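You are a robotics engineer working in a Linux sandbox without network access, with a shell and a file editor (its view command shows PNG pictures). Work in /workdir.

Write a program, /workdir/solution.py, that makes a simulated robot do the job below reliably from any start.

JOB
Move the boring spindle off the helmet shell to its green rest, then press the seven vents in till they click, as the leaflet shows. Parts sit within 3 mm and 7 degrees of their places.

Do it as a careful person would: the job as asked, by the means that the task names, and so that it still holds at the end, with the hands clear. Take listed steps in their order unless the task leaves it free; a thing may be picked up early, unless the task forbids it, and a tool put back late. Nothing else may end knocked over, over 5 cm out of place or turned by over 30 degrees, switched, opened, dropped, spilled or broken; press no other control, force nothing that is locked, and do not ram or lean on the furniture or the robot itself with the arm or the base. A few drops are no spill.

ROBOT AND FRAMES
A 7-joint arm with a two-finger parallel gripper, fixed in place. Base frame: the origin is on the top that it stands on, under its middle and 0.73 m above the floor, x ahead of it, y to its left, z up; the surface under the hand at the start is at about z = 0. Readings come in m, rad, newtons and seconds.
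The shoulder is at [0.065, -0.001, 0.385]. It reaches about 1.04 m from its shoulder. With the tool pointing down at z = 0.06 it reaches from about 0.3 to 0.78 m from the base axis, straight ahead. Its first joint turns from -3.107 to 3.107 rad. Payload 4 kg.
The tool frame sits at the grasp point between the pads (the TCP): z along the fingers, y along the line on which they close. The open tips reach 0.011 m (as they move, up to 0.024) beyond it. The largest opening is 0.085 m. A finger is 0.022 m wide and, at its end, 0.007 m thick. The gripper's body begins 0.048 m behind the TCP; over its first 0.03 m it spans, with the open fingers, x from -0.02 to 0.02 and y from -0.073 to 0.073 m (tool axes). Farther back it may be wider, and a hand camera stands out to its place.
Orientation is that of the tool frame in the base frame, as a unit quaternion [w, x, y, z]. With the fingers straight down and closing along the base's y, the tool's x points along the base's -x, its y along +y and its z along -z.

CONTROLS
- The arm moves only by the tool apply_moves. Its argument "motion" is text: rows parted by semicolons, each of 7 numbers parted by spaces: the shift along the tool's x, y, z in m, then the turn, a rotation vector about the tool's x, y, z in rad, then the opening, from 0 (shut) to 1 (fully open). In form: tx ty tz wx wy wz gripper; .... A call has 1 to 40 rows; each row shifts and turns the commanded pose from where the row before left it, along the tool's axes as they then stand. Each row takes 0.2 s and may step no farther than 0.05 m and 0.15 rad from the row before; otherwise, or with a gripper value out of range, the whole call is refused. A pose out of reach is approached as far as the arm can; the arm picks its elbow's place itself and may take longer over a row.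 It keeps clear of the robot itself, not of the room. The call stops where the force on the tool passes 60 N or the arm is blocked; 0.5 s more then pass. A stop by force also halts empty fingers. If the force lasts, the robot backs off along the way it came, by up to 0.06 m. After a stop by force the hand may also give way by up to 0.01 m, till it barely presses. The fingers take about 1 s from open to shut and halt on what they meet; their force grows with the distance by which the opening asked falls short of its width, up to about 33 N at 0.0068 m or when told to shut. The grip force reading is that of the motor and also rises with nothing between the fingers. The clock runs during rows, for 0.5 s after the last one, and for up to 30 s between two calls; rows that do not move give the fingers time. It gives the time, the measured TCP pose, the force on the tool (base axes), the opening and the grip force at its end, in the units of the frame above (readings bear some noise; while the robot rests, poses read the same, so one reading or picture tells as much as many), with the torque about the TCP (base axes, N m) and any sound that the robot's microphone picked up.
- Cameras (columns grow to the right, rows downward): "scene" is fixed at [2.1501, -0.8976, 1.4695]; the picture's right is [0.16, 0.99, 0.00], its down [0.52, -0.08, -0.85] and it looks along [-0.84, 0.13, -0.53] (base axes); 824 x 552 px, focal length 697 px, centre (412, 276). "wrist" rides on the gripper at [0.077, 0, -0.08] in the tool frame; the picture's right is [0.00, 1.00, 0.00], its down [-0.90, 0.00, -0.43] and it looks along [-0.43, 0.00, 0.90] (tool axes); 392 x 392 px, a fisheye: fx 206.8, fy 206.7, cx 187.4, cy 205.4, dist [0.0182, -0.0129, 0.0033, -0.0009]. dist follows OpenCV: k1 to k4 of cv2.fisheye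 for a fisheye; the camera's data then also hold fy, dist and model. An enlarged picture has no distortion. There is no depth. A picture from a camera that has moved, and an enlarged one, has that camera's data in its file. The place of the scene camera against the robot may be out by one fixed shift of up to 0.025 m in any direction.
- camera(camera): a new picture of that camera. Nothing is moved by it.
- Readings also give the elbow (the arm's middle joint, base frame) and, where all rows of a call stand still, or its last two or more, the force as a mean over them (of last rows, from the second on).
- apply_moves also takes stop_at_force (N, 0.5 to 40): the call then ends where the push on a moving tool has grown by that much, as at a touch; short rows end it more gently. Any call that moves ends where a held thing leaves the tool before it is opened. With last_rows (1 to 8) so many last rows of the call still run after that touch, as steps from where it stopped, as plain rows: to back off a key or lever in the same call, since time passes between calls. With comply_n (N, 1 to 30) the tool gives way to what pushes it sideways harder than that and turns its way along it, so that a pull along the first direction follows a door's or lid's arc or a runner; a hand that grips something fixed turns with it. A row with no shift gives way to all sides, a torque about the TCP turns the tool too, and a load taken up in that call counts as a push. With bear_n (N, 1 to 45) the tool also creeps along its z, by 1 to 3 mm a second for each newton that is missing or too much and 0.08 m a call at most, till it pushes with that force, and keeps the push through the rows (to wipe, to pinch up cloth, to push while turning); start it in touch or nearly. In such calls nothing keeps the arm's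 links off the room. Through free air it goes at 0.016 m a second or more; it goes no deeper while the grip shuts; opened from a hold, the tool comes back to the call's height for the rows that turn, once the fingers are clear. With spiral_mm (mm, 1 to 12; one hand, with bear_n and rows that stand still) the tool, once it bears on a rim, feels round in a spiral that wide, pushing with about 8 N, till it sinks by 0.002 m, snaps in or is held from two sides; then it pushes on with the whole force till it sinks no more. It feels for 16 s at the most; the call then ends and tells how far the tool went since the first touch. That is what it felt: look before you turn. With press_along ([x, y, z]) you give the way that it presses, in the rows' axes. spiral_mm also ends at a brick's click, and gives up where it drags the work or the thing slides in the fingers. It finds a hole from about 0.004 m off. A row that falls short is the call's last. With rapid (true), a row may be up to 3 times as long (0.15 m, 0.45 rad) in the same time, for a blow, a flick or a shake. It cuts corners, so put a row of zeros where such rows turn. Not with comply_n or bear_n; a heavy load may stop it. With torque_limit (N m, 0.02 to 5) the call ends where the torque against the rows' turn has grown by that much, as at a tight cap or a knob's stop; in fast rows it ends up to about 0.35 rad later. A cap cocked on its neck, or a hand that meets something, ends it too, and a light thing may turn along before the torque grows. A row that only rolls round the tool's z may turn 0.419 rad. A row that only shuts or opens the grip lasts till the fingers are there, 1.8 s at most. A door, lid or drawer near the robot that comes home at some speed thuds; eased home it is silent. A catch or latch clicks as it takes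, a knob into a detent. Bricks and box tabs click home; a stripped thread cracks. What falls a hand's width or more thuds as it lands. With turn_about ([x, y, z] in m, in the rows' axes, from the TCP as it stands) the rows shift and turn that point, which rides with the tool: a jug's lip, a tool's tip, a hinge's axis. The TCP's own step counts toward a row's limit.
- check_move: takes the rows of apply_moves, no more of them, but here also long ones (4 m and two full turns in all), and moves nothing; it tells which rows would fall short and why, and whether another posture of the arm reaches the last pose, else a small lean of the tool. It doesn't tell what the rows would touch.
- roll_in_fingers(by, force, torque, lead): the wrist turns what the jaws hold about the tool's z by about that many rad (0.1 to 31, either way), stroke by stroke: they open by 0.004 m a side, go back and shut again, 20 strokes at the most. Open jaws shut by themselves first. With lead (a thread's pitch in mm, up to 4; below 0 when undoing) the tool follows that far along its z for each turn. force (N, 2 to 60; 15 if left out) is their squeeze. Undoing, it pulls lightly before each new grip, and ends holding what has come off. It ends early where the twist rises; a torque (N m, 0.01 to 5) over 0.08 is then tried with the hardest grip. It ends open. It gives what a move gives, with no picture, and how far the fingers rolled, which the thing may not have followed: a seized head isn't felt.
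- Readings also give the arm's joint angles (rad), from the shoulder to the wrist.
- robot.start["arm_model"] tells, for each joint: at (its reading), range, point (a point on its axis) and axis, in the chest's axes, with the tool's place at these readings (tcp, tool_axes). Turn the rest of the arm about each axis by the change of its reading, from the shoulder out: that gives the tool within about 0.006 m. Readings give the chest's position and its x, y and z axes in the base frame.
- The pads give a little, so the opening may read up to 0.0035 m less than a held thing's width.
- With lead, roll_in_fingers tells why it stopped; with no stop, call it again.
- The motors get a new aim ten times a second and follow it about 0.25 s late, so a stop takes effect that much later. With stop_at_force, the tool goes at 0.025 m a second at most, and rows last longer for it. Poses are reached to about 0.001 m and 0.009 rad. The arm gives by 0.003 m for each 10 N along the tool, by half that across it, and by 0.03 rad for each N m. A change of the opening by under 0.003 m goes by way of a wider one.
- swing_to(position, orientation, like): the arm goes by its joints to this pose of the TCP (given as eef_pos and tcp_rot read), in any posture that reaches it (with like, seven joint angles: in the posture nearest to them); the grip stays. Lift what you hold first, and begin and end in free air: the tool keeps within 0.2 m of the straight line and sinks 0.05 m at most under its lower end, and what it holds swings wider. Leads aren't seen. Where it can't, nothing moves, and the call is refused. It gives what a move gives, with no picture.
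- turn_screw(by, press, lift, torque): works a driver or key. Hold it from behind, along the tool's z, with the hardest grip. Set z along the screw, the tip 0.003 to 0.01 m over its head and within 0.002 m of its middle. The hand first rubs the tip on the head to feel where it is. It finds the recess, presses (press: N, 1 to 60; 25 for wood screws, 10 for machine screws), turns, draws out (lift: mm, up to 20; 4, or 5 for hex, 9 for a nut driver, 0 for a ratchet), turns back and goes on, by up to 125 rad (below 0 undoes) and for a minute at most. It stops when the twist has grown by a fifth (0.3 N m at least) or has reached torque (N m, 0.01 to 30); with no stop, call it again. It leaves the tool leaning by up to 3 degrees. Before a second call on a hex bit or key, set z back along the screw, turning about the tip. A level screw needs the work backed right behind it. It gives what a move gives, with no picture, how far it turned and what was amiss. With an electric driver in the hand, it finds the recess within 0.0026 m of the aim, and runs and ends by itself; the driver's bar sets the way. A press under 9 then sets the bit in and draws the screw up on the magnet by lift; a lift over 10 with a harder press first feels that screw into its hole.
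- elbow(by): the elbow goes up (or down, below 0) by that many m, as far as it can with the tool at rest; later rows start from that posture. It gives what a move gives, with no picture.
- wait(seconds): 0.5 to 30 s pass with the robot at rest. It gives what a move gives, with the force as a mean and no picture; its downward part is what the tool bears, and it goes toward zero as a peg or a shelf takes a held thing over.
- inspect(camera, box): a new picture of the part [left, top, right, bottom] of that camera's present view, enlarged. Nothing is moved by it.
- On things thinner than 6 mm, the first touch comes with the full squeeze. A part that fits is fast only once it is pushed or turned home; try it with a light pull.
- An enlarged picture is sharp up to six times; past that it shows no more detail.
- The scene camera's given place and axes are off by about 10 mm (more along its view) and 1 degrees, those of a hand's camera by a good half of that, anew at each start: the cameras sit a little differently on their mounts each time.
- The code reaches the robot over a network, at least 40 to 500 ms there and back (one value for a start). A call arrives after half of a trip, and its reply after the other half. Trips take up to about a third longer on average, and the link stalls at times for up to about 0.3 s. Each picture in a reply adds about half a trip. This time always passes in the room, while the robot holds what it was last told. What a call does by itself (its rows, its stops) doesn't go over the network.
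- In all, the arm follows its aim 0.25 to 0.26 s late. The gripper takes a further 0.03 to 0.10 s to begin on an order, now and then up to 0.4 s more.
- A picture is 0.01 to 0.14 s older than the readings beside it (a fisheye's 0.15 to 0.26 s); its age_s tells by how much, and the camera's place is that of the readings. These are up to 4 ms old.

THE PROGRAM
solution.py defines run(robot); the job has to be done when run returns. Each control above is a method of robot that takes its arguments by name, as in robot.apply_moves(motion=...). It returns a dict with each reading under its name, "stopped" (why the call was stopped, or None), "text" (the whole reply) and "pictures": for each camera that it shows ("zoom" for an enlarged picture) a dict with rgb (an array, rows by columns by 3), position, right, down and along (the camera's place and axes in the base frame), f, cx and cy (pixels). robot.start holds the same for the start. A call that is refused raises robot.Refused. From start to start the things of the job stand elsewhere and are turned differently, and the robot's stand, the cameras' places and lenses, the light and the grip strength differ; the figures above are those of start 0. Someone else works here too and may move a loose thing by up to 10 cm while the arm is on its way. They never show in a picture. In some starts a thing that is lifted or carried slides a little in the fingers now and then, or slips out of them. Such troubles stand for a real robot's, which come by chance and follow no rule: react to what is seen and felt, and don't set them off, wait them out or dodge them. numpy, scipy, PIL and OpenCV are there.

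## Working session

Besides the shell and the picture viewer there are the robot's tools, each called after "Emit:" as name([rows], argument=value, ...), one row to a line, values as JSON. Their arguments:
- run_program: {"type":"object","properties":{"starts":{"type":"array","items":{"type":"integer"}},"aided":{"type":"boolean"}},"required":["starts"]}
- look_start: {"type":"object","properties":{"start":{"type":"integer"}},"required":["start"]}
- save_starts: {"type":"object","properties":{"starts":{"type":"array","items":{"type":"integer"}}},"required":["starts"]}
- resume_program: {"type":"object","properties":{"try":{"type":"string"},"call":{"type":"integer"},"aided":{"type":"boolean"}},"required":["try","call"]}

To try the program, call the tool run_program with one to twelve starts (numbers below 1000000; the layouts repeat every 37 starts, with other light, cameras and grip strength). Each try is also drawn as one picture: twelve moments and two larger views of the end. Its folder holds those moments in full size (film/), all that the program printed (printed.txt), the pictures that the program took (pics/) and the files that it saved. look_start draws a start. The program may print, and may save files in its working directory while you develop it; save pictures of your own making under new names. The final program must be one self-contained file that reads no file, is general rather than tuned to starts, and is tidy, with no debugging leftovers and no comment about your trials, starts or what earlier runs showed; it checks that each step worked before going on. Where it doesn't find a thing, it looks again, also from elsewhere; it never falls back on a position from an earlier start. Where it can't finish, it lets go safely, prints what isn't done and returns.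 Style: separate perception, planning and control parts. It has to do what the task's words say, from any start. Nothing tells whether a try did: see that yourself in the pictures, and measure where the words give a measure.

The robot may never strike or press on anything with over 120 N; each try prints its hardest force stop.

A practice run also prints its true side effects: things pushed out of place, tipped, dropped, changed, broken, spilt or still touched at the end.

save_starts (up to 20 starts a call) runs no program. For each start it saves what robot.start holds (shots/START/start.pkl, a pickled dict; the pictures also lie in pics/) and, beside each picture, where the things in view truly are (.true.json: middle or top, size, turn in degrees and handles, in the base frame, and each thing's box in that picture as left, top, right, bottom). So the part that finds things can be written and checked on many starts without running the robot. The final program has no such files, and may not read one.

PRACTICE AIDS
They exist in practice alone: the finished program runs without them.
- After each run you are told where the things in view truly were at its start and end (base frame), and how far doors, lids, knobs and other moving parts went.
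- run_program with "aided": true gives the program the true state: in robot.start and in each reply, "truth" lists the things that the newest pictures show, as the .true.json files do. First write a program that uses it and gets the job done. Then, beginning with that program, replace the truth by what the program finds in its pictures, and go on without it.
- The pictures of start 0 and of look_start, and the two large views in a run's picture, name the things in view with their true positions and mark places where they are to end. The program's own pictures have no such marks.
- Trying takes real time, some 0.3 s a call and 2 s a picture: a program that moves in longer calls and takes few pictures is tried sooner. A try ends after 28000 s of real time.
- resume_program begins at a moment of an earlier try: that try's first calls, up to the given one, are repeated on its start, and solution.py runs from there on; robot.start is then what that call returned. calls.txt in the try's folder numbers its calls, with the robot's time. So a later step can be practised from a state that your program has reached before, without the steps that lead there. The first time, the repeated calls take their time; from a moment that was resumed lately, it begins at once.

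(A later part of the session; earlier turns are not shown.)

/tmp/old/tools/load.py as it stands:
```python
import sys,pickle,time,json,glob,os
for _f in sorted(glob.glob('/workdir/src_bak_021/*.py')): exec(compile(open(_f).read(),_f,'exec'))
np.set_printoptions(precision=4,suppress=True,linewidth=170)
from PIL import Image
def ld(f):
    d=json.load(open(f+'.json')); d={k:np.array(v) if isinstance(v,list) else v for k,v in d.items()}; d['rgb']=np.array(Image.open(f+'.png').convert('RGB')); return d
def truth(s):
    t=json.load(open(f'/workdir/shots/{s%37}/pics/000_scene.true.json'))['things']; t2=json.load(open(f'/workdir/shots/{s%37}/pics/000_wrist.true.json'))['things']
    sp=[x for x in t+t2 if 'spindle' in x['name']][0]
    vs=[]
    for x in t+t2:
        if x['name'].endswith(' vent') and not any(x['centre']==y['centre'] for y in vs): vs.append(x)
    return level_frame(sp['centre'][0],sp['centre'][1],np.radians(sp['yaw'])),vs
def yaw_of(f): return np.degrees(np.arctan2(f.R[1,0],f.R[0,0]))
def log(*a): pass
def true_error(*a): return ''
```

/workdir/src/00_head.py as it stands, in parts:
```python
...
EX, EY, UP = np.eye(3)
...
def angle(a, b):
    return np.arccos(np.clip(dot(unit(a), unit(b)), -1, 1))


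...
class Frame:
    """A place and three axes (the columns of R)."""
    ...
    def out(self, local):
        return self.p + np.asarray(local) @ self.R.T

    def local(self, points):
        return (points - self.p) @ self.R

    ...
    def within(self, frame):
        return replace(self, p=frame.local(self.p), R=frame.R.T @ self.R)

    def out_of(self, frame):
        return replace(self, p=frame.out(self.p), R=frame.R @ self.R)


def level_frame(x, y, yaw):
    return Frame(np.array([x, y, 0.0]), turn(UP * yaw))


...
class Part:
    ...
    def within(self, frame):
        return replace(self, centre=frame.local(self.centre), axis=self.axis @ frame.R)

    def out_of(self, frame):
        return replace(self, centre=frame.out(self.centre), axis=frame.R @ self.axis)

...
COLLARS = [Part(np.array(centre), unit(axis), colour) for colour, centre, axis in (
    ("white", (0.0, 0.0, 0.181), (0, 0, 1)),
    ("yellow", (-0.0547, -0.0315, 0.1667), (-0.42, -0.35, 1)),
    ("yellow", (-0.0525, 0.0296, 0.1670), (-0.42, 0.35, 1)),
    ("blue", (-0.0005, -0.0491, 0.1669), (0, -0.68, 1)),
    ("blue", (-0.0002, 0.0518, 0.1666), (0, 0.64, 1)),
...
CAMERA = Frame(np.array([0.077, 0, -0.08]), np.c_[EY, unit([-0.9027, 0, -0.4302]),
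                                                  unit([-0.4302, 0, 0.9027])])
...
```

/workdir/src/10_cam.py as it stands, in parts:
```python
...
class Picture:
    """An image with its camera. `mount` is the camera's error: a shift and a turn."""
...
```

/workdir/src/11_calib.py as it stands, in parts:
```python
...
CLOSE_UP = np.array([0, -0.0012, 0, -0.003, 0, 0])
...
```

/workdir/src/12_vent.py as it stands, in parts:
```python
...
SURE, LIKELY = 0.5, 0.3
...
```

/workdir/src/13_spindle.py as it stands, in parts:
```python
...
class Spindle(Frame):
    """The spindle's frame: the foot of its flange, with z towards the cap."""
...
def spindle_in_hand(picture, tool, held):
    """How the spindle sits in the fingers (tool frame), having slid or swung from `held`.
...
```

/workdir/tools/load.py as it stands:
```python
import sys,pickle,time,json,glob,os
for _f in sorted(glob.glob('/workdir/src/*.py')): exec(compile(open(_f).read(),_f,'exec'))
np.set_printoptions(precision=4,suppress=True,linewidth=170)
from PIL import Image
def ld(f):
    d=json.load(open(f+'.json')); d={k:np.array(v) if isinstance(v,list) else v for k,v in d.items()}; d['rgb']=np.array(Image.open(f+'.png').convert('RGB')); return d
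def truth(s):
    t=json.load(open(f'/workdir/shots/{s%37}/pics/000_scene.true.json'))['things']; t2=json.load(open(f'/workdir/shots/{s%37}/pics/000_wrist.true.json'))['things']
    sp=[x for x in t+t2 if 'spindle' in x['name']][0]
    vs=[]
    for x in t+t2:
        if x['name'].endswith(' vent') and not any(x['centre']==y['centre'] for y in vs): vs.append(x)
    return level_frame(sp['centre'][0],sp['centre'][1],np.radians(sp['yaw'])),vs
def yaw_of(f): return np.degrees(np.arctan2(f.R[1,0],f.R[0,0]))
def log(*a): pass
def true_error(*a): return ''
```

```bash
cd /workdir && cat > exp/sp109.py <<'EOF'
exec(open('/workdir/tools/load.py').read())
mount=np.array([-0.0006,0.0052,-0.0163,0.006,-0.0024,0.002])+CLOSE_UP
d='runs/036_start109/pics/'
names=sorted(f[:-4] for f in os.listdir(d) if f.endswith('zoom.png') and 39<=int(f[:3])<=379)
held=Spindle(np.array([0,0,0.112]),None)
def tool_of(p):
    R=p.given.R@CAMERA.R.T
    return Frame(p.given.p-R@CAMERA.p,R)
jig=level_frame(0.4882,-0.0253,np.radians(-45))
p=Picture(ld(d+'032_zoom'),mount); t=tool_of(p)
held=Spindle(jig.out(COLLARS[0].centre),jig.R).within(Frame(np.array([0.4882,-0.0253,0.293]),t.R))
for n in names:
    p=Picture(ld(d+n),mount); t=tool_of(p)
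    seen=spindle_in_hand(p,t,held)
    if seen.score>LIKELY: held=seen
    w=seen.out_of(t)
    print(n,round(seen.score,2),np.round(seen.p*1000,1),np.round(np.degrees(np.arcsin(seen.R[:2,2])),1),'tool',np.round(t.p,4),'foot',np.round(w.p,4),'tilt',np.round(np.degrees(angle(w.R[:,2],UP)),1))
EOF
python exp/sp109.py
```

```text
039_zoom 0.56 [  0.8   0.8 132.5] [-0.9 -0.4] tool [ 0.4896 -0.0261  0.3294] foot [ 0.4882 -0.0265  0.197 ] tilt 1.2
043_zoom 0.6 [-11.6  -1.2 132.7] [4.8 0.4] tool [ 0.4891 -0.0249  0.3593] foot [ 0.4979 -0.0179  0.2266] tilt 4.6
048_zoom 0.6 [-11.4  -3.4 132.8] [4.7 1.7] tool [ 0.6833 -0.1014  0.3246] foot [ 0.6899 -0.1078  0.1916] tilt 4.2
052_zoom 0.62 [-11.7  -3.8 132.2] [5.  1.9] tool [ 0.6828 -0.1     0.3048] foot [ 0.6905 -0.1072  0.1724] tilt 4.8
055_zoom 0.59 [-11.8  -2.8 132.7] [5.  1.5] tool [ 0.6834 -0.1     0.2898] foot [ 0.6905 -0.1064  0.1569] tilt 4.4
059_zoom 0.63 [-11.2  -4.4 132.1] [4.8 2.1] tool [ 0.6832 -0.1008  0.3165] foot [ 0.6909 -0.1088  0.1843] tilt 5.0
063_zoom 0.63 [-11.5  -5.  132.2] [5.  2.4] tool [ 0.6831 -0.0987  0.3042] foot [ 0.6919 -0.1077  0.172 ] tilt 5.7
067_zoom 0.61 [-11.6  -2.6 132.5] [5.  1.3] tool [ 0.6831 -0.099   0.2899] foot [ 0.6904 -0.1063  0.1573] tilt 4.6
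070_zoom 0.61 [-11.5  -5.5 131.9] [5.  2.6] tool [ 0.6835 -0.0994  0.3152] foot [ 0.6927 -0.1089  0.1833] tilt 5.9
074_zoom 0.61 [-11.6  -3.7 132.4] [5.  1.8] tool [ 0.682  -0.1003  0.3047] foot [ 0.6894 -0.1074  0.1722] tilt 4.6
077_zoom 0.61 [-11.7  -2.8 132.3] [5.1 1.4] tool [ 0.6831 -0.1001  0.29  ] foot [ 0.69   -0.1064  0.1575] tilt 4.2
081_zoom 0.64 [-11.5  -4.8 132.1] [5.  2.3] tool [ 0.6822 -0.1001  0.3158] foot [ 0.6903 -0.108   0.1836] tilt 5.2
085_zoom 0.62 [-11.6  -4.2 132.3] [5. 2.] tool [ 0.6829 -0.1004  0.305 ] foot [ 0.6906 -0.1078  0.1725] tilt 4.8
088_zoom 0.6 [-11.7  -3.  132.2] [5.1 1.5] tool [ 0.6826 -0.1017  0.2899] foot [ 0.6899 -0.1089  0.1575] tilt 4.7
092_zoom 0.63 [-11.5  -4.7 132.2] [5.  2.3] tool [ 0.6831 -0.1018  0.3161] foot [ 0.6915 -0.1104  0.1839] tilt 5.4
095_zoom 0.6 [-11.6  -2.8 132.5] [5.  1.4] tool [ 0.6858 -0.1017  0.3038] foot [ 0.6921 -0.1093  0.1711] tilt 4.5
099_zoom 0.64 [-11.7   0.1 132. ] [ 5.1 -0. ] tool [ 0.6858 -0.1032  0.2897] foot [ 0.6902 -0.1086  0.1574] tilt 3.0
102_zoom 0.67 [  1.1   1.7 131.8] [-0.7 -0.7] tool [ 0.686  -0.1036  0.3157] foot [ 0.68   -0.1165  0.1847] tilt 6.4
106_zoom 0.68 [  1.3   0.6 131.5] [-0.8 -0.2] tool [ 0.686  -0.0991  0.3053] foot [ 0.6816 -0.1122  0.1745] tilt 6.2
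109_zoom 0.69 [  1.2   0.8 131.7] [-0.7 -0.4] tool [ 0.685  -0.1003  0.2898] foot [ 0.6804 -0.1131  0.1588] tilt 6.1
113_zoom 0.68 [  1.5   0.4 131.5] [-0.9 -0.1] tool [ 0.6857 -0.099   0.3159] foot [ 0.6813 -0.1123  0.1851] tilt 6.4
114_zoom 0.7 [  1.3   0.7 131.6] [-0.7 -0.3] tool [ 0.6857 -0.099   0.3159] foot [ 0.6812 -0.112   0.1849] tilt 6.1
118_zoom 0.68 [  1.2   1.  131.6] [-0.7 -0.4] tool [ 0.686  -0.0995  0.3238] foot [ 0.6812 -0.1134  0.193 ] tilt 6.6
121_zoom 0.68 [  1.2   1.5 131.8] [-0.8 -0.7] tool [ 0.6862 -0.0998  0.3039] foot [ 0.681  -0.1133  0.1729] tilt 6.5
125_zoom 0.69 [  1.1   0.5 131.4] [-0.5 -0.2] tool [ 0.6853 -0.1002  0.2902] foot [ 0.6804 -0.1133  0.1596] tilt 6.2
128_zoom 0.69 [  1.5   0.5 131.9] [-1.  -0.1] tool [ 0.6849 -0.1002  0.3139] foot [ 0.6797 -0.1136  0.1827] tilt 6.6
131_zoom 0.69 [  1.5   0.5 131.4] [-0.8 -0.2] tool [ 0.6847 -0.0982  0.3041] foot [ 0.6802 -0.1123  0.1735] tilt 6.6
135_zoom 0.69 [  1.1   0.7 131.6] [-0.6 -0.3] tool [ 0.6836 -0.0988  0.2898] foot [ 0.6791 -0.1126  0.1589] tilt 6.4
138_zoom 0.7 [  1.4   0.6 131.3] [-0.7 -0.2] tool [ 0.683  -0.0998  0.3151] foot [ 0.6785 -0.1138  0.1846] tilt 6.5
141_zoom 0.7 [  1.6   0.5 131.9] [-1.1 -0.3] tool [ 0.6821 -0.0995  0.3041] foot [ 0.6779 -0.1119  0.1728] tilt 6.0
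145_zoom 0.69 [  1.2   0.7 131.6] [-0.7 -0.3] tool [ 0.6833 -0.1008  0.2899] foot [ 0.6788 -0.113   0.159 ] tilt 5.8
148_zoom 0.7 [  1.3   0.7 131.8] [-0.9 -0.3] tool [ 0.6818 -0.1007  0.3152] foot [ 0.6771 -0.113   0.184 ] tilt 6.0
151_zoom 0.69 [  1.3   0.3 131.2] [-0.6 -0.1] tool [ 0.6809 -0.1017  0.3035] foot [ 0.6771 -0.1149  0.1729] tilt 6.1
155_zoom 0.7 [  1.3   0.7 131.7] [-0.8 -0.4] tool [ 0.6811 -0.1008  0.29  ] foot [ 0.677  -0.1138  0.159 ] tilt 6.1
158_zoom 0.7 [  1.4   0.9 131.5] [-0.9 -0.4] tool [ 0.6805 -0.1024  0.3156] foot [ 0.6762 -0.1154  0.1848] tilt 6.2
161_zoom 0.68 [  1.    1.6 131.7] [-0.6 -0.8] tool [ 0.6856 -0.1032  0.3059] foot [ 0.6811 -0.1154  0.1748] tilt 5.8
165_zoom 0.68 [  1.4   1.2 131.5] [-0.8 -0.5] tool [ 0.6849 -0.1028  0.29  ] foot [ 0.6804 -0.1156  0.1592] tilt 6.1
168_zoom 0.7 [  1.2   1.4 131.9] [-0.8 -0.7] tool [ 0.6839 -0.1019  0.315 ] foot [ 0.6795 -0.1144  0.1837] tilt 6.0
171_zoom 0.68 [  1.4   0.7 131.3] [-0.7 -0.2] tool [ 0.6864 -0.0998  0.3057] foot [ 0.6814 -0.1133  0.1752] tilt 6.4
175_zoom 0.68 [  1.    0.6 131.6] [-0.6 -0.2] tool [ 0.6842 -0.1004  0.2898] foot [ 0.6796 -0.1139  0.159 ] tilt 6.4
178_zoom 0.7 [  1.6   0.6 131.5] [-0.9 -0.3] tool [ 0.6861 -0.0992  0.3158] foot [ 0.6809 -0.113   0.1851] tilt 6.6
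179_zoom 0.7 [  1.2   0.9 131.8] [-0.7 -0.4] tool [ 0.6861 -0.0992  0.3158] foot [ 0.681  -0.1125  0.1848] tilt 6.4
183_zoom 0.7 [  1.4   0.6 131.4] [-0.8 -0.3] tool [ 0.6852 -0.0999  0.3249] foot [ 0.6803 -0.1135  0.1943] tilt 6.5
187_zoom 0.67 [  1.2   0.6 131.6] [-0.7 -0.2] tool [ 0.6846 -0.1     0.3053] foot [ 0.6798 -0.1136  0.1745] tilt 6.5
190_zoom 0.69 [  1.4   0.8 131.5] [-0.8 -0.4] tool [ 0.6851 -0.1006  0.2898] foot [ 0.68   -0.1141  0.1591] tilt 6.5
193_zoom 0.7 [  1.2   0.9 131.7] [-0.7 -0.4] tool [ 0.684  -0.1     0.3153] foot [ 0.679  -0.1134  0.1844] tilt 6.4
196_zoom 0.71 [  1.4   0.6 131.6] [-0.9 -0.3] tool [ 0.6843 -0.1002  0.304 ] foot [ 0.6803 -0.1131  0.1731] tilt 6.1
200_zoom 0.68 [  1.5   1.1 131.7] [-0.9 -0.5] tool [ 0.6842 -0.0992  0.2898] foot [ 0.6797 -0.1119  0.1587] tilt 6.0
203_zoom 0.7 [  1.4   0.7 131.4] [-0.8 -0.3] tool [ 0.6849 -0.0989  0.3151] foot [ 0.6809 -0.1117  0.1844] tilt 6.0
206_zoom 0.69 [  1.3   0.7 131.6] [-0.7 -0.3] tool [ 0.6825 -0.1005  0.3044] foot [ 0.6776 -0.1137  0.1736] tilt 6.3
209_zoom 0.7 [  1.4   0.7 131.5] [-0.7 -0.3] tool [ 0.682  -0.1006  0.2898] foot [ 0.677  -0.1139  0.1591] tilt 6.3
213_zoom 0.71 [  1.3   0.8 131.7] [-0.9 -0.4] tool [ 0.6825 -0.1019  0.3146] foot [ 0.6775 -0.1151  0.1836] tilt 6.4
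216_zoom 0.68 [  1.2   0.4 131.3] [-0.7 -0. ] tool [ 0.6825 -0.103   0.305 ] foot [ 0.6786 -0.1157  0.1744] tilt 6.0
219_zoom 0.7 [  1.2   0.7 131.6] [-0.7 -0.3] tool [ 0.6826 -0.102   0.29  ] foot [ 0.6785 -0.1144  0.1591] tilt 5.8
223_zoom 0.71 [  1.4   0.6 131.6] [-0.9 -0.3] tool [ 0.6824 -0.1007  0.3142] foot [ 0.6783 -0.1134  0.1833] tilt 6.0
226_zoom 0.7 [  1.1   0.8 131.7] [-0.7 -0.4] tool [ 0.6842 -0.1021  0.3029] foot [ 0.6792 -0.1149  0.1719] tilt 6.2
229_zoom 0.68 [  1.1   0.9 131.5] [-0.6 -0.4] tool [ 0.6851 -0.1014  0.2899] foot [ 0.6801 -0.1141  0.1591] tilt 6.1
232_zoom 0.7 [  1.2   0.9 131.8] [-0.8 -0.4] tool [ 0.6844 -0.1014  0.3167] foot [ 0.6793 -0.1142  0.1856] tilt 6.2
236_zoom 0.68 [  1.3   0.6 131.2] [-0.6 -0.2] tool [ 0.6847 -0.1003  0.3046] foot [ 0.6797 -0.1133  0.1741] tilt 6.2
239_zoom 0.7 [  1.1   0.8 131.6] [-0.6 -0.4] tool [ 0.6853 -0.1013  0.2897] foot [ 0.6803 -0.114   0.1588] tilt 6.1
242_zoom 0.7 [  1.5   0.8 131.2] [-0.7 -0.3] tool [ 0.6856 -0.1013  0.3157] foot [ 0.6803 -0.1144  0.1853] tilt 6.2
243_zoom 0.7 [  1.5   0.9 131.8] [-0.9 -0.4] tool [ 0.6856 -0.1013  0.3157] foot [ 0.6802 -0.1143  0.1846] tilt 6.4
247_zoom 0.69 [  1.4   0.9 131.3] [-0.7 -0.4] tool [ 0.6844 -0.1003  0.3246] foot [ 0.6807 -0.1134  0.194 ] tilt 6.0
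251_zoom 0.7 [  1.5   1.  131.8] [-0.9 -0.5] tool [ 0.6837 -0.0997  0.3066] foot [ 0.6798 -0.1129  0.1756] tilt 6.2
254_zoom 0.68 [  1.4   1.3 131.5] [-0.8 -0.6] tool [ 0.6846 -0.0998  0.2898] foot [ 0.6806 -0.1126  0.159 ] tilt 6.1
257_zoom 0.7 [  1.2   1.7 131.7] [-0.7 -0.8] tool [ 0.6844 -0.1005  0.3141] foot [ 0.6803 -0.113   0.1831] tilt 5.8
260_zoom 0.69 [  1.4   0.9 131.4] [-0.7 -0.4] tool [ 0.6848 -0.0995  0.3034] foot [ 0.6802 -0.1131  0.1728] tilt 6.4
264_zoom 0.69 [  1.4   1.  131.7] [-0.8 -0.5] tool [ 0.6842 -0.0997  0.2897] foot [ 0.6789 -0.113   0.1588] tilt 6.4
267_zoom 0.7 [  1.5   0.7 131.3] [-0.7 -0.3] tool [ 0.6846 -0.0986  0.316 ] foot [ 0.6794 -0.1122  0.1856] tilt 6.4
270_zoom 0.7 [  1.6   0.8 131.8] [-1.  -0.4] tool [ 0.6827 -0.0987  0.3044] foot [ 0.6783 -0.1116  0.1732] tilt 6.2
273_zoom 0.69 [  1.3   0.8 131.4] [-0.8 -0.4] tool [ 0.6816 -0.1008  0.29  ] foot [ 0.6774 -0.1134  0.1593] tilt 6.0
276_zoom 0.69 [  1.4   0.7 131.6] [-0.8 -0.3] tool [ 0.6815 -0.099   0.3152] foot [ 0.6773 -0.1118  0.1843] tilt 6.1
280_zoom 0.71 [  1.5   0.5 131.5] [-0.8 -0.3] tool [ 0.6821 -0.1026  0.3049] foot [ 0.678  -0.1157  0.1741] tilt 6.1
283_zoom 0.69 [  1.4   1.1 131.8] [-0.9 -0.5] tool [ 0.6828 -0.1037  0.29  ] foot [ 0.6783 -0.1163  0.1589] tilt 6.0
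286_zoom 0.71 [  1.4   0.7 131.3] [-0.7 -0.3] tool [ 0.6821 -0.1018  0.3163] foot [ 0.6779 -0.1146  0.1857] tilt 6.0
289_zoom 0.69 [  1.4   1.3 131.6] [-0.9 -0.6] tool [ 0.6877 -0.1009  0.3056] foot [ 0.6821 -0.1139  0.1747] tilt 6.3
292_zoom 0.65 [  1.2   3.  131.9] [-0.8 -1.4] tool [ 0.687  -0.1016  0.2899] foot [ 0.6803 -0.1132  0.1586] tilt 6.0
296_zoom 0.7 [  1.4   1.2 131.6] [-0.8 -0.6] tool [ 0.6859 -0.1019  0.3163] foot [ 0.6804 -0.1148  0.1854] tilt 6.3
299_zoom 0.68 [  1.2   1.4 131.7] [-0.7 -0.6] tool [ 0.6865 -0.1006  0.305 ] foot [ 0.681  -0.1133  0.174 ] tilt 6.2
302_zoom 0.69 [  1.5   0.9 131.3] [-0.8 -0.4] tool [ 0.6853 -0.0995  0.2898] foot [ 0.68   -0.1127  0.1593] tilt 6.3
305_zoom 0.71 [  1.5   0.9 131.8] [-1.  -0.4] tool [ 0.6847 -0.0997  0.3155] foot [ 0.6793 -0.113   0.1844] tilt 6.5
306_zoom 0.7 [  1.3   0.7 131.2] [-0.6 -0.3] tool [ 0.6847 -0.0997  0.3155] foot [ 0.6796 -0.113   0.1851] tilt 6.2
310_zoom 0.7 [  1.5   1.2 131.8] [-0.9 -0.6] tool [ 0.6836 -0.1011  0.3248] foot [ 0.6793 -0.1144  0.1937] tilt 6.3
314_zoom 0.7 [  1.4   0.9 131.4] [-0.8 -0.4] tool [ 0.683  -0.1003  0.303 ] foot [ 0.6791 -0.1135  0.1723] tilt 6.1
317_zoom 0.66 [  1.3   1.2 131.5] [-0.7 -0.4] tool [ 0.6851 -0.1017  0.2901] foot [ 0.6807 -0.1144  0.1593] tilt 6.0
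320_zoom 0.72 [  1.6   0.9 131.5] [-0.9 -0.4] tool [ 0.6838 -0.1008  0.3158] foot [ 0.6795 -0.1139  0.1849] tilt 6.2
323_zoom 0.71 [  1.7   0.4 131.5] [-0.9 -0.2] tool [ 0.6824 -0.0979  0.3043] foot [ 0.6784 -0.1114  0.1736] tilt 6.3
326_zoom 0.69 [  1.7   0.9 131.4] [-0.9 -0.4] tool [ 0.6829 -0.098   0.2898] foot [ 0.6784 -0.1111  0.1592] tilt 6.2
330_zoom 0.72 [  1.4   0.9 131.8] [-0.9 -0.4] tool [ 0.6836 -0.0985  0.316 ] foot [ 0.6793 -0.1115  0.1849] tilt 6.2
333_zoom 0.7 [  1.8   1.  131.5] [-0.9 -0.5] tool [ 0.6832 -0.101   0.3043] foot [ 0.6779 -0.1142  0.1736] tilt 6.4
336_zoom 0.69 [  1.5   0.8 131.5] [-0.8 -0.3] tool [ 0.6828 -0.1     0.2898] foot [ 0.6778 -0.1131  0.159 ] tilt 6.3
339_zoom 0.71 [  1.5   0.7 131.5] [-0.9 -0.3] tool [ 0.6825 -0.101   0.3166] foot [ 0.6775 -0.1143  0.1859] tilt 6.3
342_zoom 0.71 [  1.5   1.2 131.8] [-0.9 -0.6] tool [ 0.6832 -0.1024  0.3053] foot [ 0.6789 -0.1146  0.1741] tilt 5.8
345_zoom 0.68 [  1.4   1.1 131.5] [-0.8 -0.5] tool [ 0.6823 -0.1021  0.2898] foot [ 0.6778 -0.1143  0.159 ] tilt 5.8
349_zoom 0.71 [  1.3   1.  131.8] [-0.8 -0.4] tool [ 0.682  -0.1034  0.3147] foot [ 0.6776 -0.1156  0.1835] tilt 5.9
352_zoom 0.66 [  1.3   1.5 131.2] [-0.7 -0.6] tool [ 0.6844 -0.1033  0.304 ] foot [ 0.6801 -0.1158  0.1735] tilt 5.9
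355_zoom 0.67 [  1.5   2.2 131.7] [-0.9 -1. ] tool [ 0.6854 -0.1013  0.2897] foot [ 0.6805 -0.1135  0.1587] tilt 5.9
358_zoom 0.68 [  1.2   2.2 131.5] [-0.8 -1. ] tool [ 0.6869 -0.1031  0.3152] foot [ 0.6822 -0.1151  0.1843] tilt 5.8
361_zoom 0.65 [ -1.1   2.2 138.8] [-0.1 -1. ] tool [ 0.6855 -0.1017  0.3049] foot [ 0.6813 -0.1127  0.1666] tilt 5.3
365_zoom 0.73 [ -0.9   0.9 138.5] [-0.1 -0.4] tool [ 0.6854 -0.1015  0.3109] foot [ 0.6872 -0.1029  0.1724] tilt 0.9
368_zoom 0.74 [ -0.8   1.1 138. ] [ 0.1 -0.5] tool [ 0.6862 -0.1016  0.31  ] foot [ 0.6868 -0.1012  0.172 ] tilt 0.1
371_zoom 0.73 [ -0.8   2.1 138.3] [-0.1 -1. ] tool [ 0.6857 -0.1018  0.2858] foot [ 0.6844 -0.1005  0.1475] tilt 1.0
375_zoom 0.33 [-17.9   7.1 162.5] [11.8 -5.2] tool [ 0.684  -0.1008  0.3587] foot [ 0.6934 -0.0845  0.1961] tilt 12.7
378_zoom -0.14 [ 40.6   8.3 154. ] [-4. -6.] tool [ 0.684  -0.1008  0.3586] foot [ 0.6504 -0.1243  0.2045] tilt 6.6
379_zoom -0.09 [-27.4  -5.1 220.2] [ 9.1 -1.1] tool [ 0.684  -0.1008  0.3586] foot [ 0.7091 -0.0871  0.1385] tilt 9.2
```

```bash
cd /workdir && cat > exp/leaf.py <<'EOF'
exec(open('/workdir/tools/load.py').read())
for s in range(37):
    jig,_=truth(s)
    ts=[t for f in ('scene','wrist') for t in json.load(open(f'shots/{s}/pics/000_{f}.true.json'))['things']]
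    l=[t for t in ts if 'leaflet' in t['name']]; b=[t for t in ts if 'board' in t['name']]
    print(s,np.round(jig.p[:2],3),round(yaw_of(jig)),[ (np.round(jig.local(np.array(t['centre'])),4).tolist(),t['size'],t['yaw'],t['tilt']) for t in l[:1]],[ (np.round(jig.local(np.array(t['centre'])),4).tolist(),t['size']) for t in b[:1]])
EOF
python exp/leaf.py; cat src/12_vent.py
```

```text
0 [0.263 0.327] 0 [] []
1 [ 0.488 -0.026] -45 [] []
2 [0.363 0.327] 0 [] []
3 [0.264 0.327] 0 [] []
4 [0.363 0.327] 0 [] []
5 [0.453 0.01 ] -45 [] []
6 [0.453 0.01 ] -45 [] []
7 [0.364 0.327] 0 [] []
8 [0.453 0.01 ] -45 [] []
9 [0.453 0.01 ] -45 [] []
10 [ 0.488 -0.026] -45 [] []
11 [ 0.488 -0.026] -45 [] []
12 [0.414 0.277] 0 [] []
13 [0.414 0.277] 0 [] []
14 [0.277 0.487] -90 [] []
15 [0.453 0.01 ] -45 [] [([0.017, -0.0042, 0.011], [0.76, 0.32, 0.022])]
16 [0.364 0.327] 0 [] []
17 [0.453 0.01 ] -45 [([-0.3373, 0.2708, 0.133], [0.42, 0.193, 0.265], -45.0, 0)] []
18 [ 0.488 -0.026] -45 [] []
19 [0.097 0.488] 45 [] []
20 [0.264 0.327] 0 [] []
21 [0.413 0.327] 0 [] []
22 [0.413 0.327] 0 [] []
23 [0.417 0.045] -45 [] []
24 [0.453 0.01 ] -45 [] [([0.017, -0.0042, 0.011], [0.76, 0.32, 0.022])]
25 [ 0.488 -0.026] -45 [] []
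26 [0.413 0.277] 0 [] []
27 [0.453 0.01 ] -45 [] []
28 [0.264 0.327] 0 [] []
29 [0.363 0.327] 0 [] []
30 [0.364 0.327] 0 [] []
31 [0.327 0.237] -90 [] []
32 [ 0.488 -0.026] -45 [] [([0.0163, -0.0035, 0.011], [0.76, 0.32, 0.022])]
33 [0.364 0.327] 0 [([-0.324, 0.268, 0.133], [0.42, 0.193, 0.265], 0.0, 0)] []
34 [ 0.488 -0.026] -45 [] []
35 [ 0.488 -0.026] -45 [] []
36 [0.417 0.045] -45 [] []
def hidden_by_cylinder(points, eye, radius, low, high):
    """Whether a cylinder on the z axis lies between the points and the eye."""
    ray = eye - points
    rise = np.where(np.abs(ray[:, 2]) < 1e-9, 1e-9, ray[:, 2])
    t0, t1 = np.sort([(low - points[:, 2]) / rise, (high - points[:, 2]) / rise], axis=0)
    t0 = np.maximum(t0, 0)
    t = np.clip(-dot(points[:, :2], ray[:, :2]) / (dot(ray[:, :2], ray[:, :2]) + 1e-12), t0, t1)
    return (t1 > t0) & (norm(points[:, :2] + ray[:, :2] * t[:, None]) < radius)


def vent_outline():
    """Points on the vent's circular edges in its own frame: their tangents, the normals of
    the two faces that meet there, and how clearly each edge shows."""
    profile = np.r_[[(0, VENT_PROFILE[0, 1])], VENT_PROFILE, [(0, HEAD_HALF)]]
    faces = unit(np.diff(profile, axis=0))[:, ::-1] * [1, -1]
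    edges = [(*corner, faces[i], faces[i + 1], 1.0) for i, corner in enumerate(VENT_PROFILE)]
    edges[2] = (*VENT_PROFILE[2], faces[3], faces[3], 0.3)
    edges += [(r, HEAD_HALF, faces[-1], faces[-1], 1.0) for r in VENT_TARGET_RINGS]
    parts = []
    for r, h, face_a, face_b, weight in edges:
        out = spokes(UP, int(r * 5000))
        parts.append((out * r + UP * h, np.cross(UP, out), out * face_a[0] + UP * face_a[1],
                      out * face_b[0] + UP * face_b[1], np.full(len(out), weight)))
    return [np.concatenate(column) for column in zip(*parts)]


VENT_OUTLINE = vent_outline()


class Vent(Part):
    """A vent whose edges can be fitted to a picture."""

    def moved(self, change):
        return replace(self.shifted(change[:3]), axis=turn(change[3:]) @ self.axis)

    def edges(self, eye):
        """Points, tangents and weights of the edges that are seen from the eye."""
        frame = Frame(self.centre, axes_along(self.axis))
        eye = frame.local(eye)
        points, tangents, face_a, face_b, weights = VENT_OUTLINE
        sight = unit(eye - points)
        seen = np.maximum(dot(sight, face_a), dot(sight, face_b)) > 0.03
        points, tangents, weights = points[seen], tangents[seen], weights[seen]
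        for (radius, low), (_, high) in (VENT_PROFILE[1:3], VENT_PROFILE[3:5]):
            if norm(eye[:2]) > 2 * radius:
                graze = np.arccos(radius / norm(eye[:2]))
                for bearing in np.arctan2(eye[1], eye[0]) + np.array([graze, -graze]):
                    side = grid([radius * np.cos(bearing)], [radius * np.sin(bearing)],
                                np.linspace(low, high, 10)[1:-1])
                    points, tangents = np.r_[points, side], np.r_[tangents, np.tile(UP, (8, 1))]
                    weights = np.r_[weights, np.ones(8)]
        on_stem = (norm(points[:, :2]) < STEM_RADIUS + 1e-4) & (points[:, 2] < 0)
        seen = ~(on_stem & hidden_by_cylinder(points, eye, HEAD_RADIUS, 1e-4 - HEAD_HALF, 0.005))
        seen &= ~hidden_by_cylinder(points, eye, STEM_RADIUS - 2e-4, VENT_PROFILE[1, 1], -HEAD_HALF)
        return frame.out(points[seen]), tangents[seen] @ frame.R.T, weights[seen]


class EdgeMap:
    """The strength and direction of the colour edges of a patch."""

    def __init__(self, patch, blur, spread):
        self.patch = patch
        image = cv2.GaussianBlur(np.log(patch.rgb + 30), (0, 0), blur)
        gx, gy = (cv2.Sobel(image, cv2.CV_32F, *order, scale=0.125) for order in ((1, 0), (0, 1)))
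        tensor = np.dstack([dot(gx, gx) - dot(gy, gy), 2 * dot(gx, gy), dot(gx, gx) + dot(gy, gy)])
        self.tensor = cv2.GaussianBlur(tensor, (0, 0), 0.5)
        floor = max(0.02 ** 2, 4 * np.median(self.tensor[..., 2]))
        self.direction = cv2.GaussianBlur(self.tensor[..., :2] / (self.tensor[..., 2:] + floor),
                                          (0, 0), spread)

    def outline(self, thing):
        """A thing's edges in the patch: points, pixels, normals, doubled normals, weights."""
        points, tangents, weights = thing.edges(self.patch.camera.p)
        pixels = self.patch.project(points)
        along = self.patch.project(points + tangents * 1e-4) - pixels
        normals = unit(along)[:, ::-1] * [1, -1]
        doubled = np.c_[normals[:, 0] ** 2 - normals[:, 1] ** 2, 2 * normals[:, 0] * normals[:, 1]]
        weights = weights * norm(along)
        return points, pixels, normals, doubled, weights / weights.sum()

    def score(self, thing):
        """From 0 (chance) to 1: how well the picture's edges follow the thing's, in the
        direction in which they do so least."""
        _, pixels, normals, doubled, weights = self.outline(thing)
        support = sum(sample(self.direction[..., k], pixels) * doubled[:, k] for k in (0, 1))
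        shares = weights[:, None] * (normals @ spokes(UP, 12)[:6, :2].T) ** 4
        return float(np.min(support @ shares / (shares.sum(0) + 1e-9)))

    def slide(self, vent, reach):
        """The vent shifted across the view, by `reach` at most, to where it fits best."""
        _, pixels, _, doubled, weights = self.outline(vent)
        step = self.patch.pixel_size(vent.centre)
        n = int(reach / step)
        pixels = np.round(pixels).astype(int)
        low, size = pixels.min(0), np.ptp(pixels, axis=0) + 1
        template = np.zeros((size[1], size[0], 2), np.float32)
        np.add.at(template, tuple((pixels - low).T[::-1]), doubled * weights[:, None])
        window = cv2.warpAffine(self.direction, np.c_[np.eye(2), n - low], size + 2 * n)
        _, score, _, peak = cv2.minMaxLoc(cv2.matchTemplate(window, template, cv2.TM_CCORR))
        shift = self.patch.camera.R[:, :2] @ (np.array(peak) - n) * step
        return replace(vent, centre=vent.centre + shift, score=score)

    def enclosure(self, step):
        """For each pixel, how fully edges surround it at about a vent's radius."""
        strength = np.sqrt(np.maximum(self.tensor[..., 2], 0))
        floor = max(0.012, 2.5 * np.median(strength))
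        n, sides = int(0.017 / step), []
        for dx, dy, _ in spokes(UP, 12):
            energy = (self.tensor @ np.float32([dx * dx - dy * dy, 2 * dx * dy, 1])) / 2
            ray = np.zeros((2 * n + 1, 2 * n + 1), np.uint8)
            for distance in np.arange(0.0085 / step, n):
                ray[round(n + dy * distance), round(n + dx * distance)] = 1
            sides.append(cv2.dilate(energy / (energy + floor ** 2), ray, borderValue=0))
        return cv2.GaussianBlur(np.sort(sides, axis=0)[:4].mean(0), (0, 0), 0.0015 / step)

    def pull(self, thing, reach, ways):
        """For each point on a thing's edges: how far off the nearest edge of the picture is
        (in pixels), how clear that is, and how far each way of moving the thing takes it there."""
        points, pixels, normals, doubled, weights = self.outline(thing)
        offsets = np.linspace(-reach, reach, 21)
        line = pixels[:, None] + normals[:, None] * offsets[:, None]
        strength = sum(sample(self.tensor[..., k], line) * doubled[:, k, None] for k in (0, 1))
        strength = np.sqrt(np.maximum(strength, 0))
        peaks = (strength[:, 1:-1] >= strength[:, :-2]) & (strength[:, 1:-1] > strength[:, 2:])
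        merit = peaks * np.sqrt(strength[:, 1:-1]) * np.exp(-(offsets[1:-1] / reach) ** 2)
        best, rows = merit.argmax(1) + 1, np.arange(len(pixels))
        before, top, after = (strength[rows, best + k] for k in (-1, 0, 1))
        found = peaks[rows, best - 1]
        bend = np.where(found, 2 * top - before - after, 1) + 1e-9
        moves = [way[:3] + np.cross(way[3:], points - thing.centre) for way in ways]
        slopes = [dot(self.patch.project(points + move * 1e-3) - pixels, normals) * 1e3
                  for move in moves]
        return (offsets[best] + 0.05 * reach * (after - before) / bend,
                weights * found * top ** 2 / (top ** 2 + 0.015 ** 2), np.transpose(slopes))


def settle(maps, thing, reaches, ways):
    """Draw a thing's edges onto the nearest ones of the edge maps. `ways` are the small shifts
    and turns that it may make, `reaches` how many pixels to look, round by round."""
    for reach in reaches:
        pulls = [edges.pull(thing, reach, ways) for edges in maps]
        miss, weights, slopes = map(np.concatenate, zip(*pulls))
        change = np.zeros(len(ways))
        for _ in range(4):
            trust = weights / (1 + ((miss - slopes @ change) / (0.3 * reach)) ** 2)
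            normal = slopes.T @ (slopes * trust[:, None]) + 0.002 * np.eye(len(ways))
            change = np.linalg.solve(normal, slopes.T @ (miss * trust))
        thing = thing.moved(change @ ways)
    return replace(thing, score=np.mean([edges.score(thing) for edges in maps]))


def best_of(things):
    return max(things, key=lambda thing: thing.score)


def fit_vent(picture, point, axes, reach):
    """The vent within `reach` of the point that fits the picture best, tried from these axes."""
    coarse = EdgeMap(picture.patch(point, 0.0005, reach + 0.024), 0.8, 0.9)
    rivals = []
    for vent in sorted((coarse.slide(Vent(point, axis), reach) for axis in axes),
                       key=lambda v: -v.score):
        if len(rivals) < 5 and all(angle(vent.axis, other.axis) > 0.3 for other in rivals):
            rivals.append(vent)
    step = np.clip(0.7 * picture.pixel_size(point), 0.00015, 0.0004)
    reaches = np.array([1.2, 1.0, 0.8, 0.6, 0.5, 0.4, 0.4]) * 1e-3 / step
    best = best_of(settle([EdgeMap(picture.patch(vent.centre, step, 0.025), 1.0, 0.6)], vent,
                          reaches, np.diag([0.001] * 3 + [0.1] * 3)) for vent in rivals)
    return replace(best, colour=vent_colour(picture, best))


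def vent_colour(picture, vent):
    sight = unit(vent.centre - picture.camera.p)
    rings = np.multiply.outer(steps(0.003, 0.009, 0.002), spokes(sight, 16))
    rgb = picture.balanced(picture.colours(vent.centre + rings))
    shares = {colour: has_colour(rgb, colour).mean() for colour in VENT_COLOURS}
    colour = max(shares, key=shares.get)
    return colour if shares[colour] > 0.5 else ""


ALL_AXES = directions(8)
SURE, LIKELY = 0.5, 0.3


def vent_in_hand(picture, tool, held):
    """How the vent sits in the fingers (tool frame), having slid or swung from `held`."""
    expected = held.out_of(tool)
    ways = np.zeros((4, 6))
    ways[:3, :3], ways[3, 3:] = 0.001 * tool.R.T, 0.1 * tool.R[:, 1]
    near = settle([EdgeMap(picture.patch(expected.centre, 0.00015, 0.025), 1.0, 0.6)], expected,
                  [10, 8, 7, 5, 4, 3, 3, 3], ways)
    swung = turn_about(tool.R[:, 1], steps(-0.3, 0.3, 0.15)) @ expected.axis
    seen = best_of([near, fit_vent(picture, expected.centre, swung, 0.004)])
    if seen.score < SURE:
        seen = best_of([seen, fit_vent(picture, expected.centre, ALL_AXES @ tool.R.T, 0.012)])
    return replace(seen.within(tool), colour=held.colour)


def enclosed_spots(picture, cells):
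    """Spots of the picture that edges surround, best first: each as the points on its line of
    sight at the heights of the cells there."""
    step, middle = 0.0008, cells.mean(0)
    patch = picture.patch(middle, step, norm(cells - middle).max() + 0.04)
    enclosure = EdgeMap(patch, 0.8, 0.9).enclosure(step)
    peaks = np.argwhere((enclosure == maximum_filter(enclosure, 25)) & (enclosure > 0.6))
    cell_pixels = patch.project(cells)
    for row, column in sorted(peaks.tolist(), key=lambda peak: -enclosure[tuple(peak)]):
        offsets = norm(cell_pixels - (column, row)) * step
        heights = cells[offsets < offsets.min() + 0.008, 2]
        heights = heights[np.unique(heights.round(2), return_index=True)[1]]
        points = [patch.on_plane((column, row), height) for height in heights]
        points = [p for p in points if norm(cells - p).min() < 0.02 and picture.shows(p, 0.012)]
        if points:
            yield points


def find_vents(picture, cells, crowded, holes, bolts):
    """What may be vents at the cells (places where a vent's head could be), best first. Crowded
    cells are all tried. Empty rack holes and bolts, which look much like a vent, are left out."""
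    inside, outside = (np.median(picture.colours(holes[:, None] + r * spokes(UP, 12)).max(-1), 1)
                       for r in (0.005, 0.016))
    eye, decoys = picture.camera.p, np.r_[holes[inside < 0.55 * outside], bolts]

    def plausible(vent):
        decoy = angle(decoys - eye, vent.centre - eye).min() * norm(vent.centre - eye) < 0.012
        return vent.colour and vent.score > LIKELY and not (decoy and vent.colour == "white")

    fits = (best_of(fit_vent(picture, point, ALL_AXES, 0.007) for point in points)
            for points in enclosed_spots(picture, cells))
    found = list(islice(filter(plausible, fits), 8))
    while len(crowded):
        found += filter(plausible, [fit_vent(picture, crowded[0], ALL_AXES, 0.022)])
        crowded = crowded[norm(crowded - crowded[0]) > 0.025]
    return sorted(found, key=lambda v: -v.score)
```

```bash
cd /workdir && ls -t exp | head -40; cat tools/ed.py; cat tools/lint.py | head -30
```

```text
leaf.py
sp109.py
seat_probe.py
drops.py
import re
def sub(path, old, new, count=1):
    s=open(path).read()
    assert s.count(old)>=1, (path, old)
    assert count!=1 or s.count(old)==1, (path, old, s.count(old))
    open(path,'w').write(s.replace(old,new))
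def between(path, a, b, new):
    s=open(path).read(); i=s.index(a); j=s.index(b,i) if b else len(s)
    open(path,'w').write(s[:i]+new+s[j:])
import ast,glob,re,collections
s=''.join(open(f).read() for f in sorted(glob.glob('/workdir/src/*.py')))
s=''.join(l for l in s.splitlines(True) if not l.rstrip().endswith('#dbg'))
t=ast.parse(s); words=collections.Counter(re.findall(r'\w+',s))
for n in ast.walk(t):
    names=[]
    if isinstance(n,(ast.FunctionDef,ast.ClassDef)): names=[n.name]
    if isinstance(n,(ast.Import,ast.ImportFrom)): names=[a.asname or a.name for a in n.names]
    if isinstance(n,ast.Name) and isinstance(n.ctx,ast.Store): names=[n.id]
    if isinstance(n,ast.Attribute) and isinstance(n.ctx,ast.Store): names=[n.attr]
    for x in names:
        if words[x]<2 and not x.startswith('__'): print('unused',x,n.lineno)
    if isinstance(n,ast.FunctionDef):
        loads={m.id for m in ast.walk(n) if isinstance(m,ast.Name) and isinstance(m.ctx,ast.Load)}
        for a in n.args.args:
            if a.arg not in loads and a.arg!='self': print('unused arg',n.name,a.arg)
        for m in ast.walk(n):
            if isinstance(m,ast.Name) and isinstance(m.ctx,ast.Store) and m.id not in loads and m.id!='_': print('unused local',n.name,m.id)
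L=s.splitlines(); print(len(L),'lines; over 100:',sum(len(l)>100 for l in L),'over 110:',sum(len(l)>110 for l in L))
for i,l in enumerate(L):
    if len(l)>110: print(i+1,len(l),l)
for m in re.finditer(r'\n{4,}',s): print('blank run at',s[:m.start()].count('\n'))
for m in re.finditer(r'[^\n]\n{1,2}(def |class |# ====|@data)',s):
    ln=s[:m.end()].count('\n')
    if not L[ln-1].startswith(('#','@')): print('few blanks at',ln+1,L[ln][:40])
print('no docstring:',[n.name for n in ast.walk(t) if isinstance(n,(ast.FunctionDef,ast.ClassDef)) and not ast.get_docstring(n) and n.end_lineno-n.lineno>9])
```

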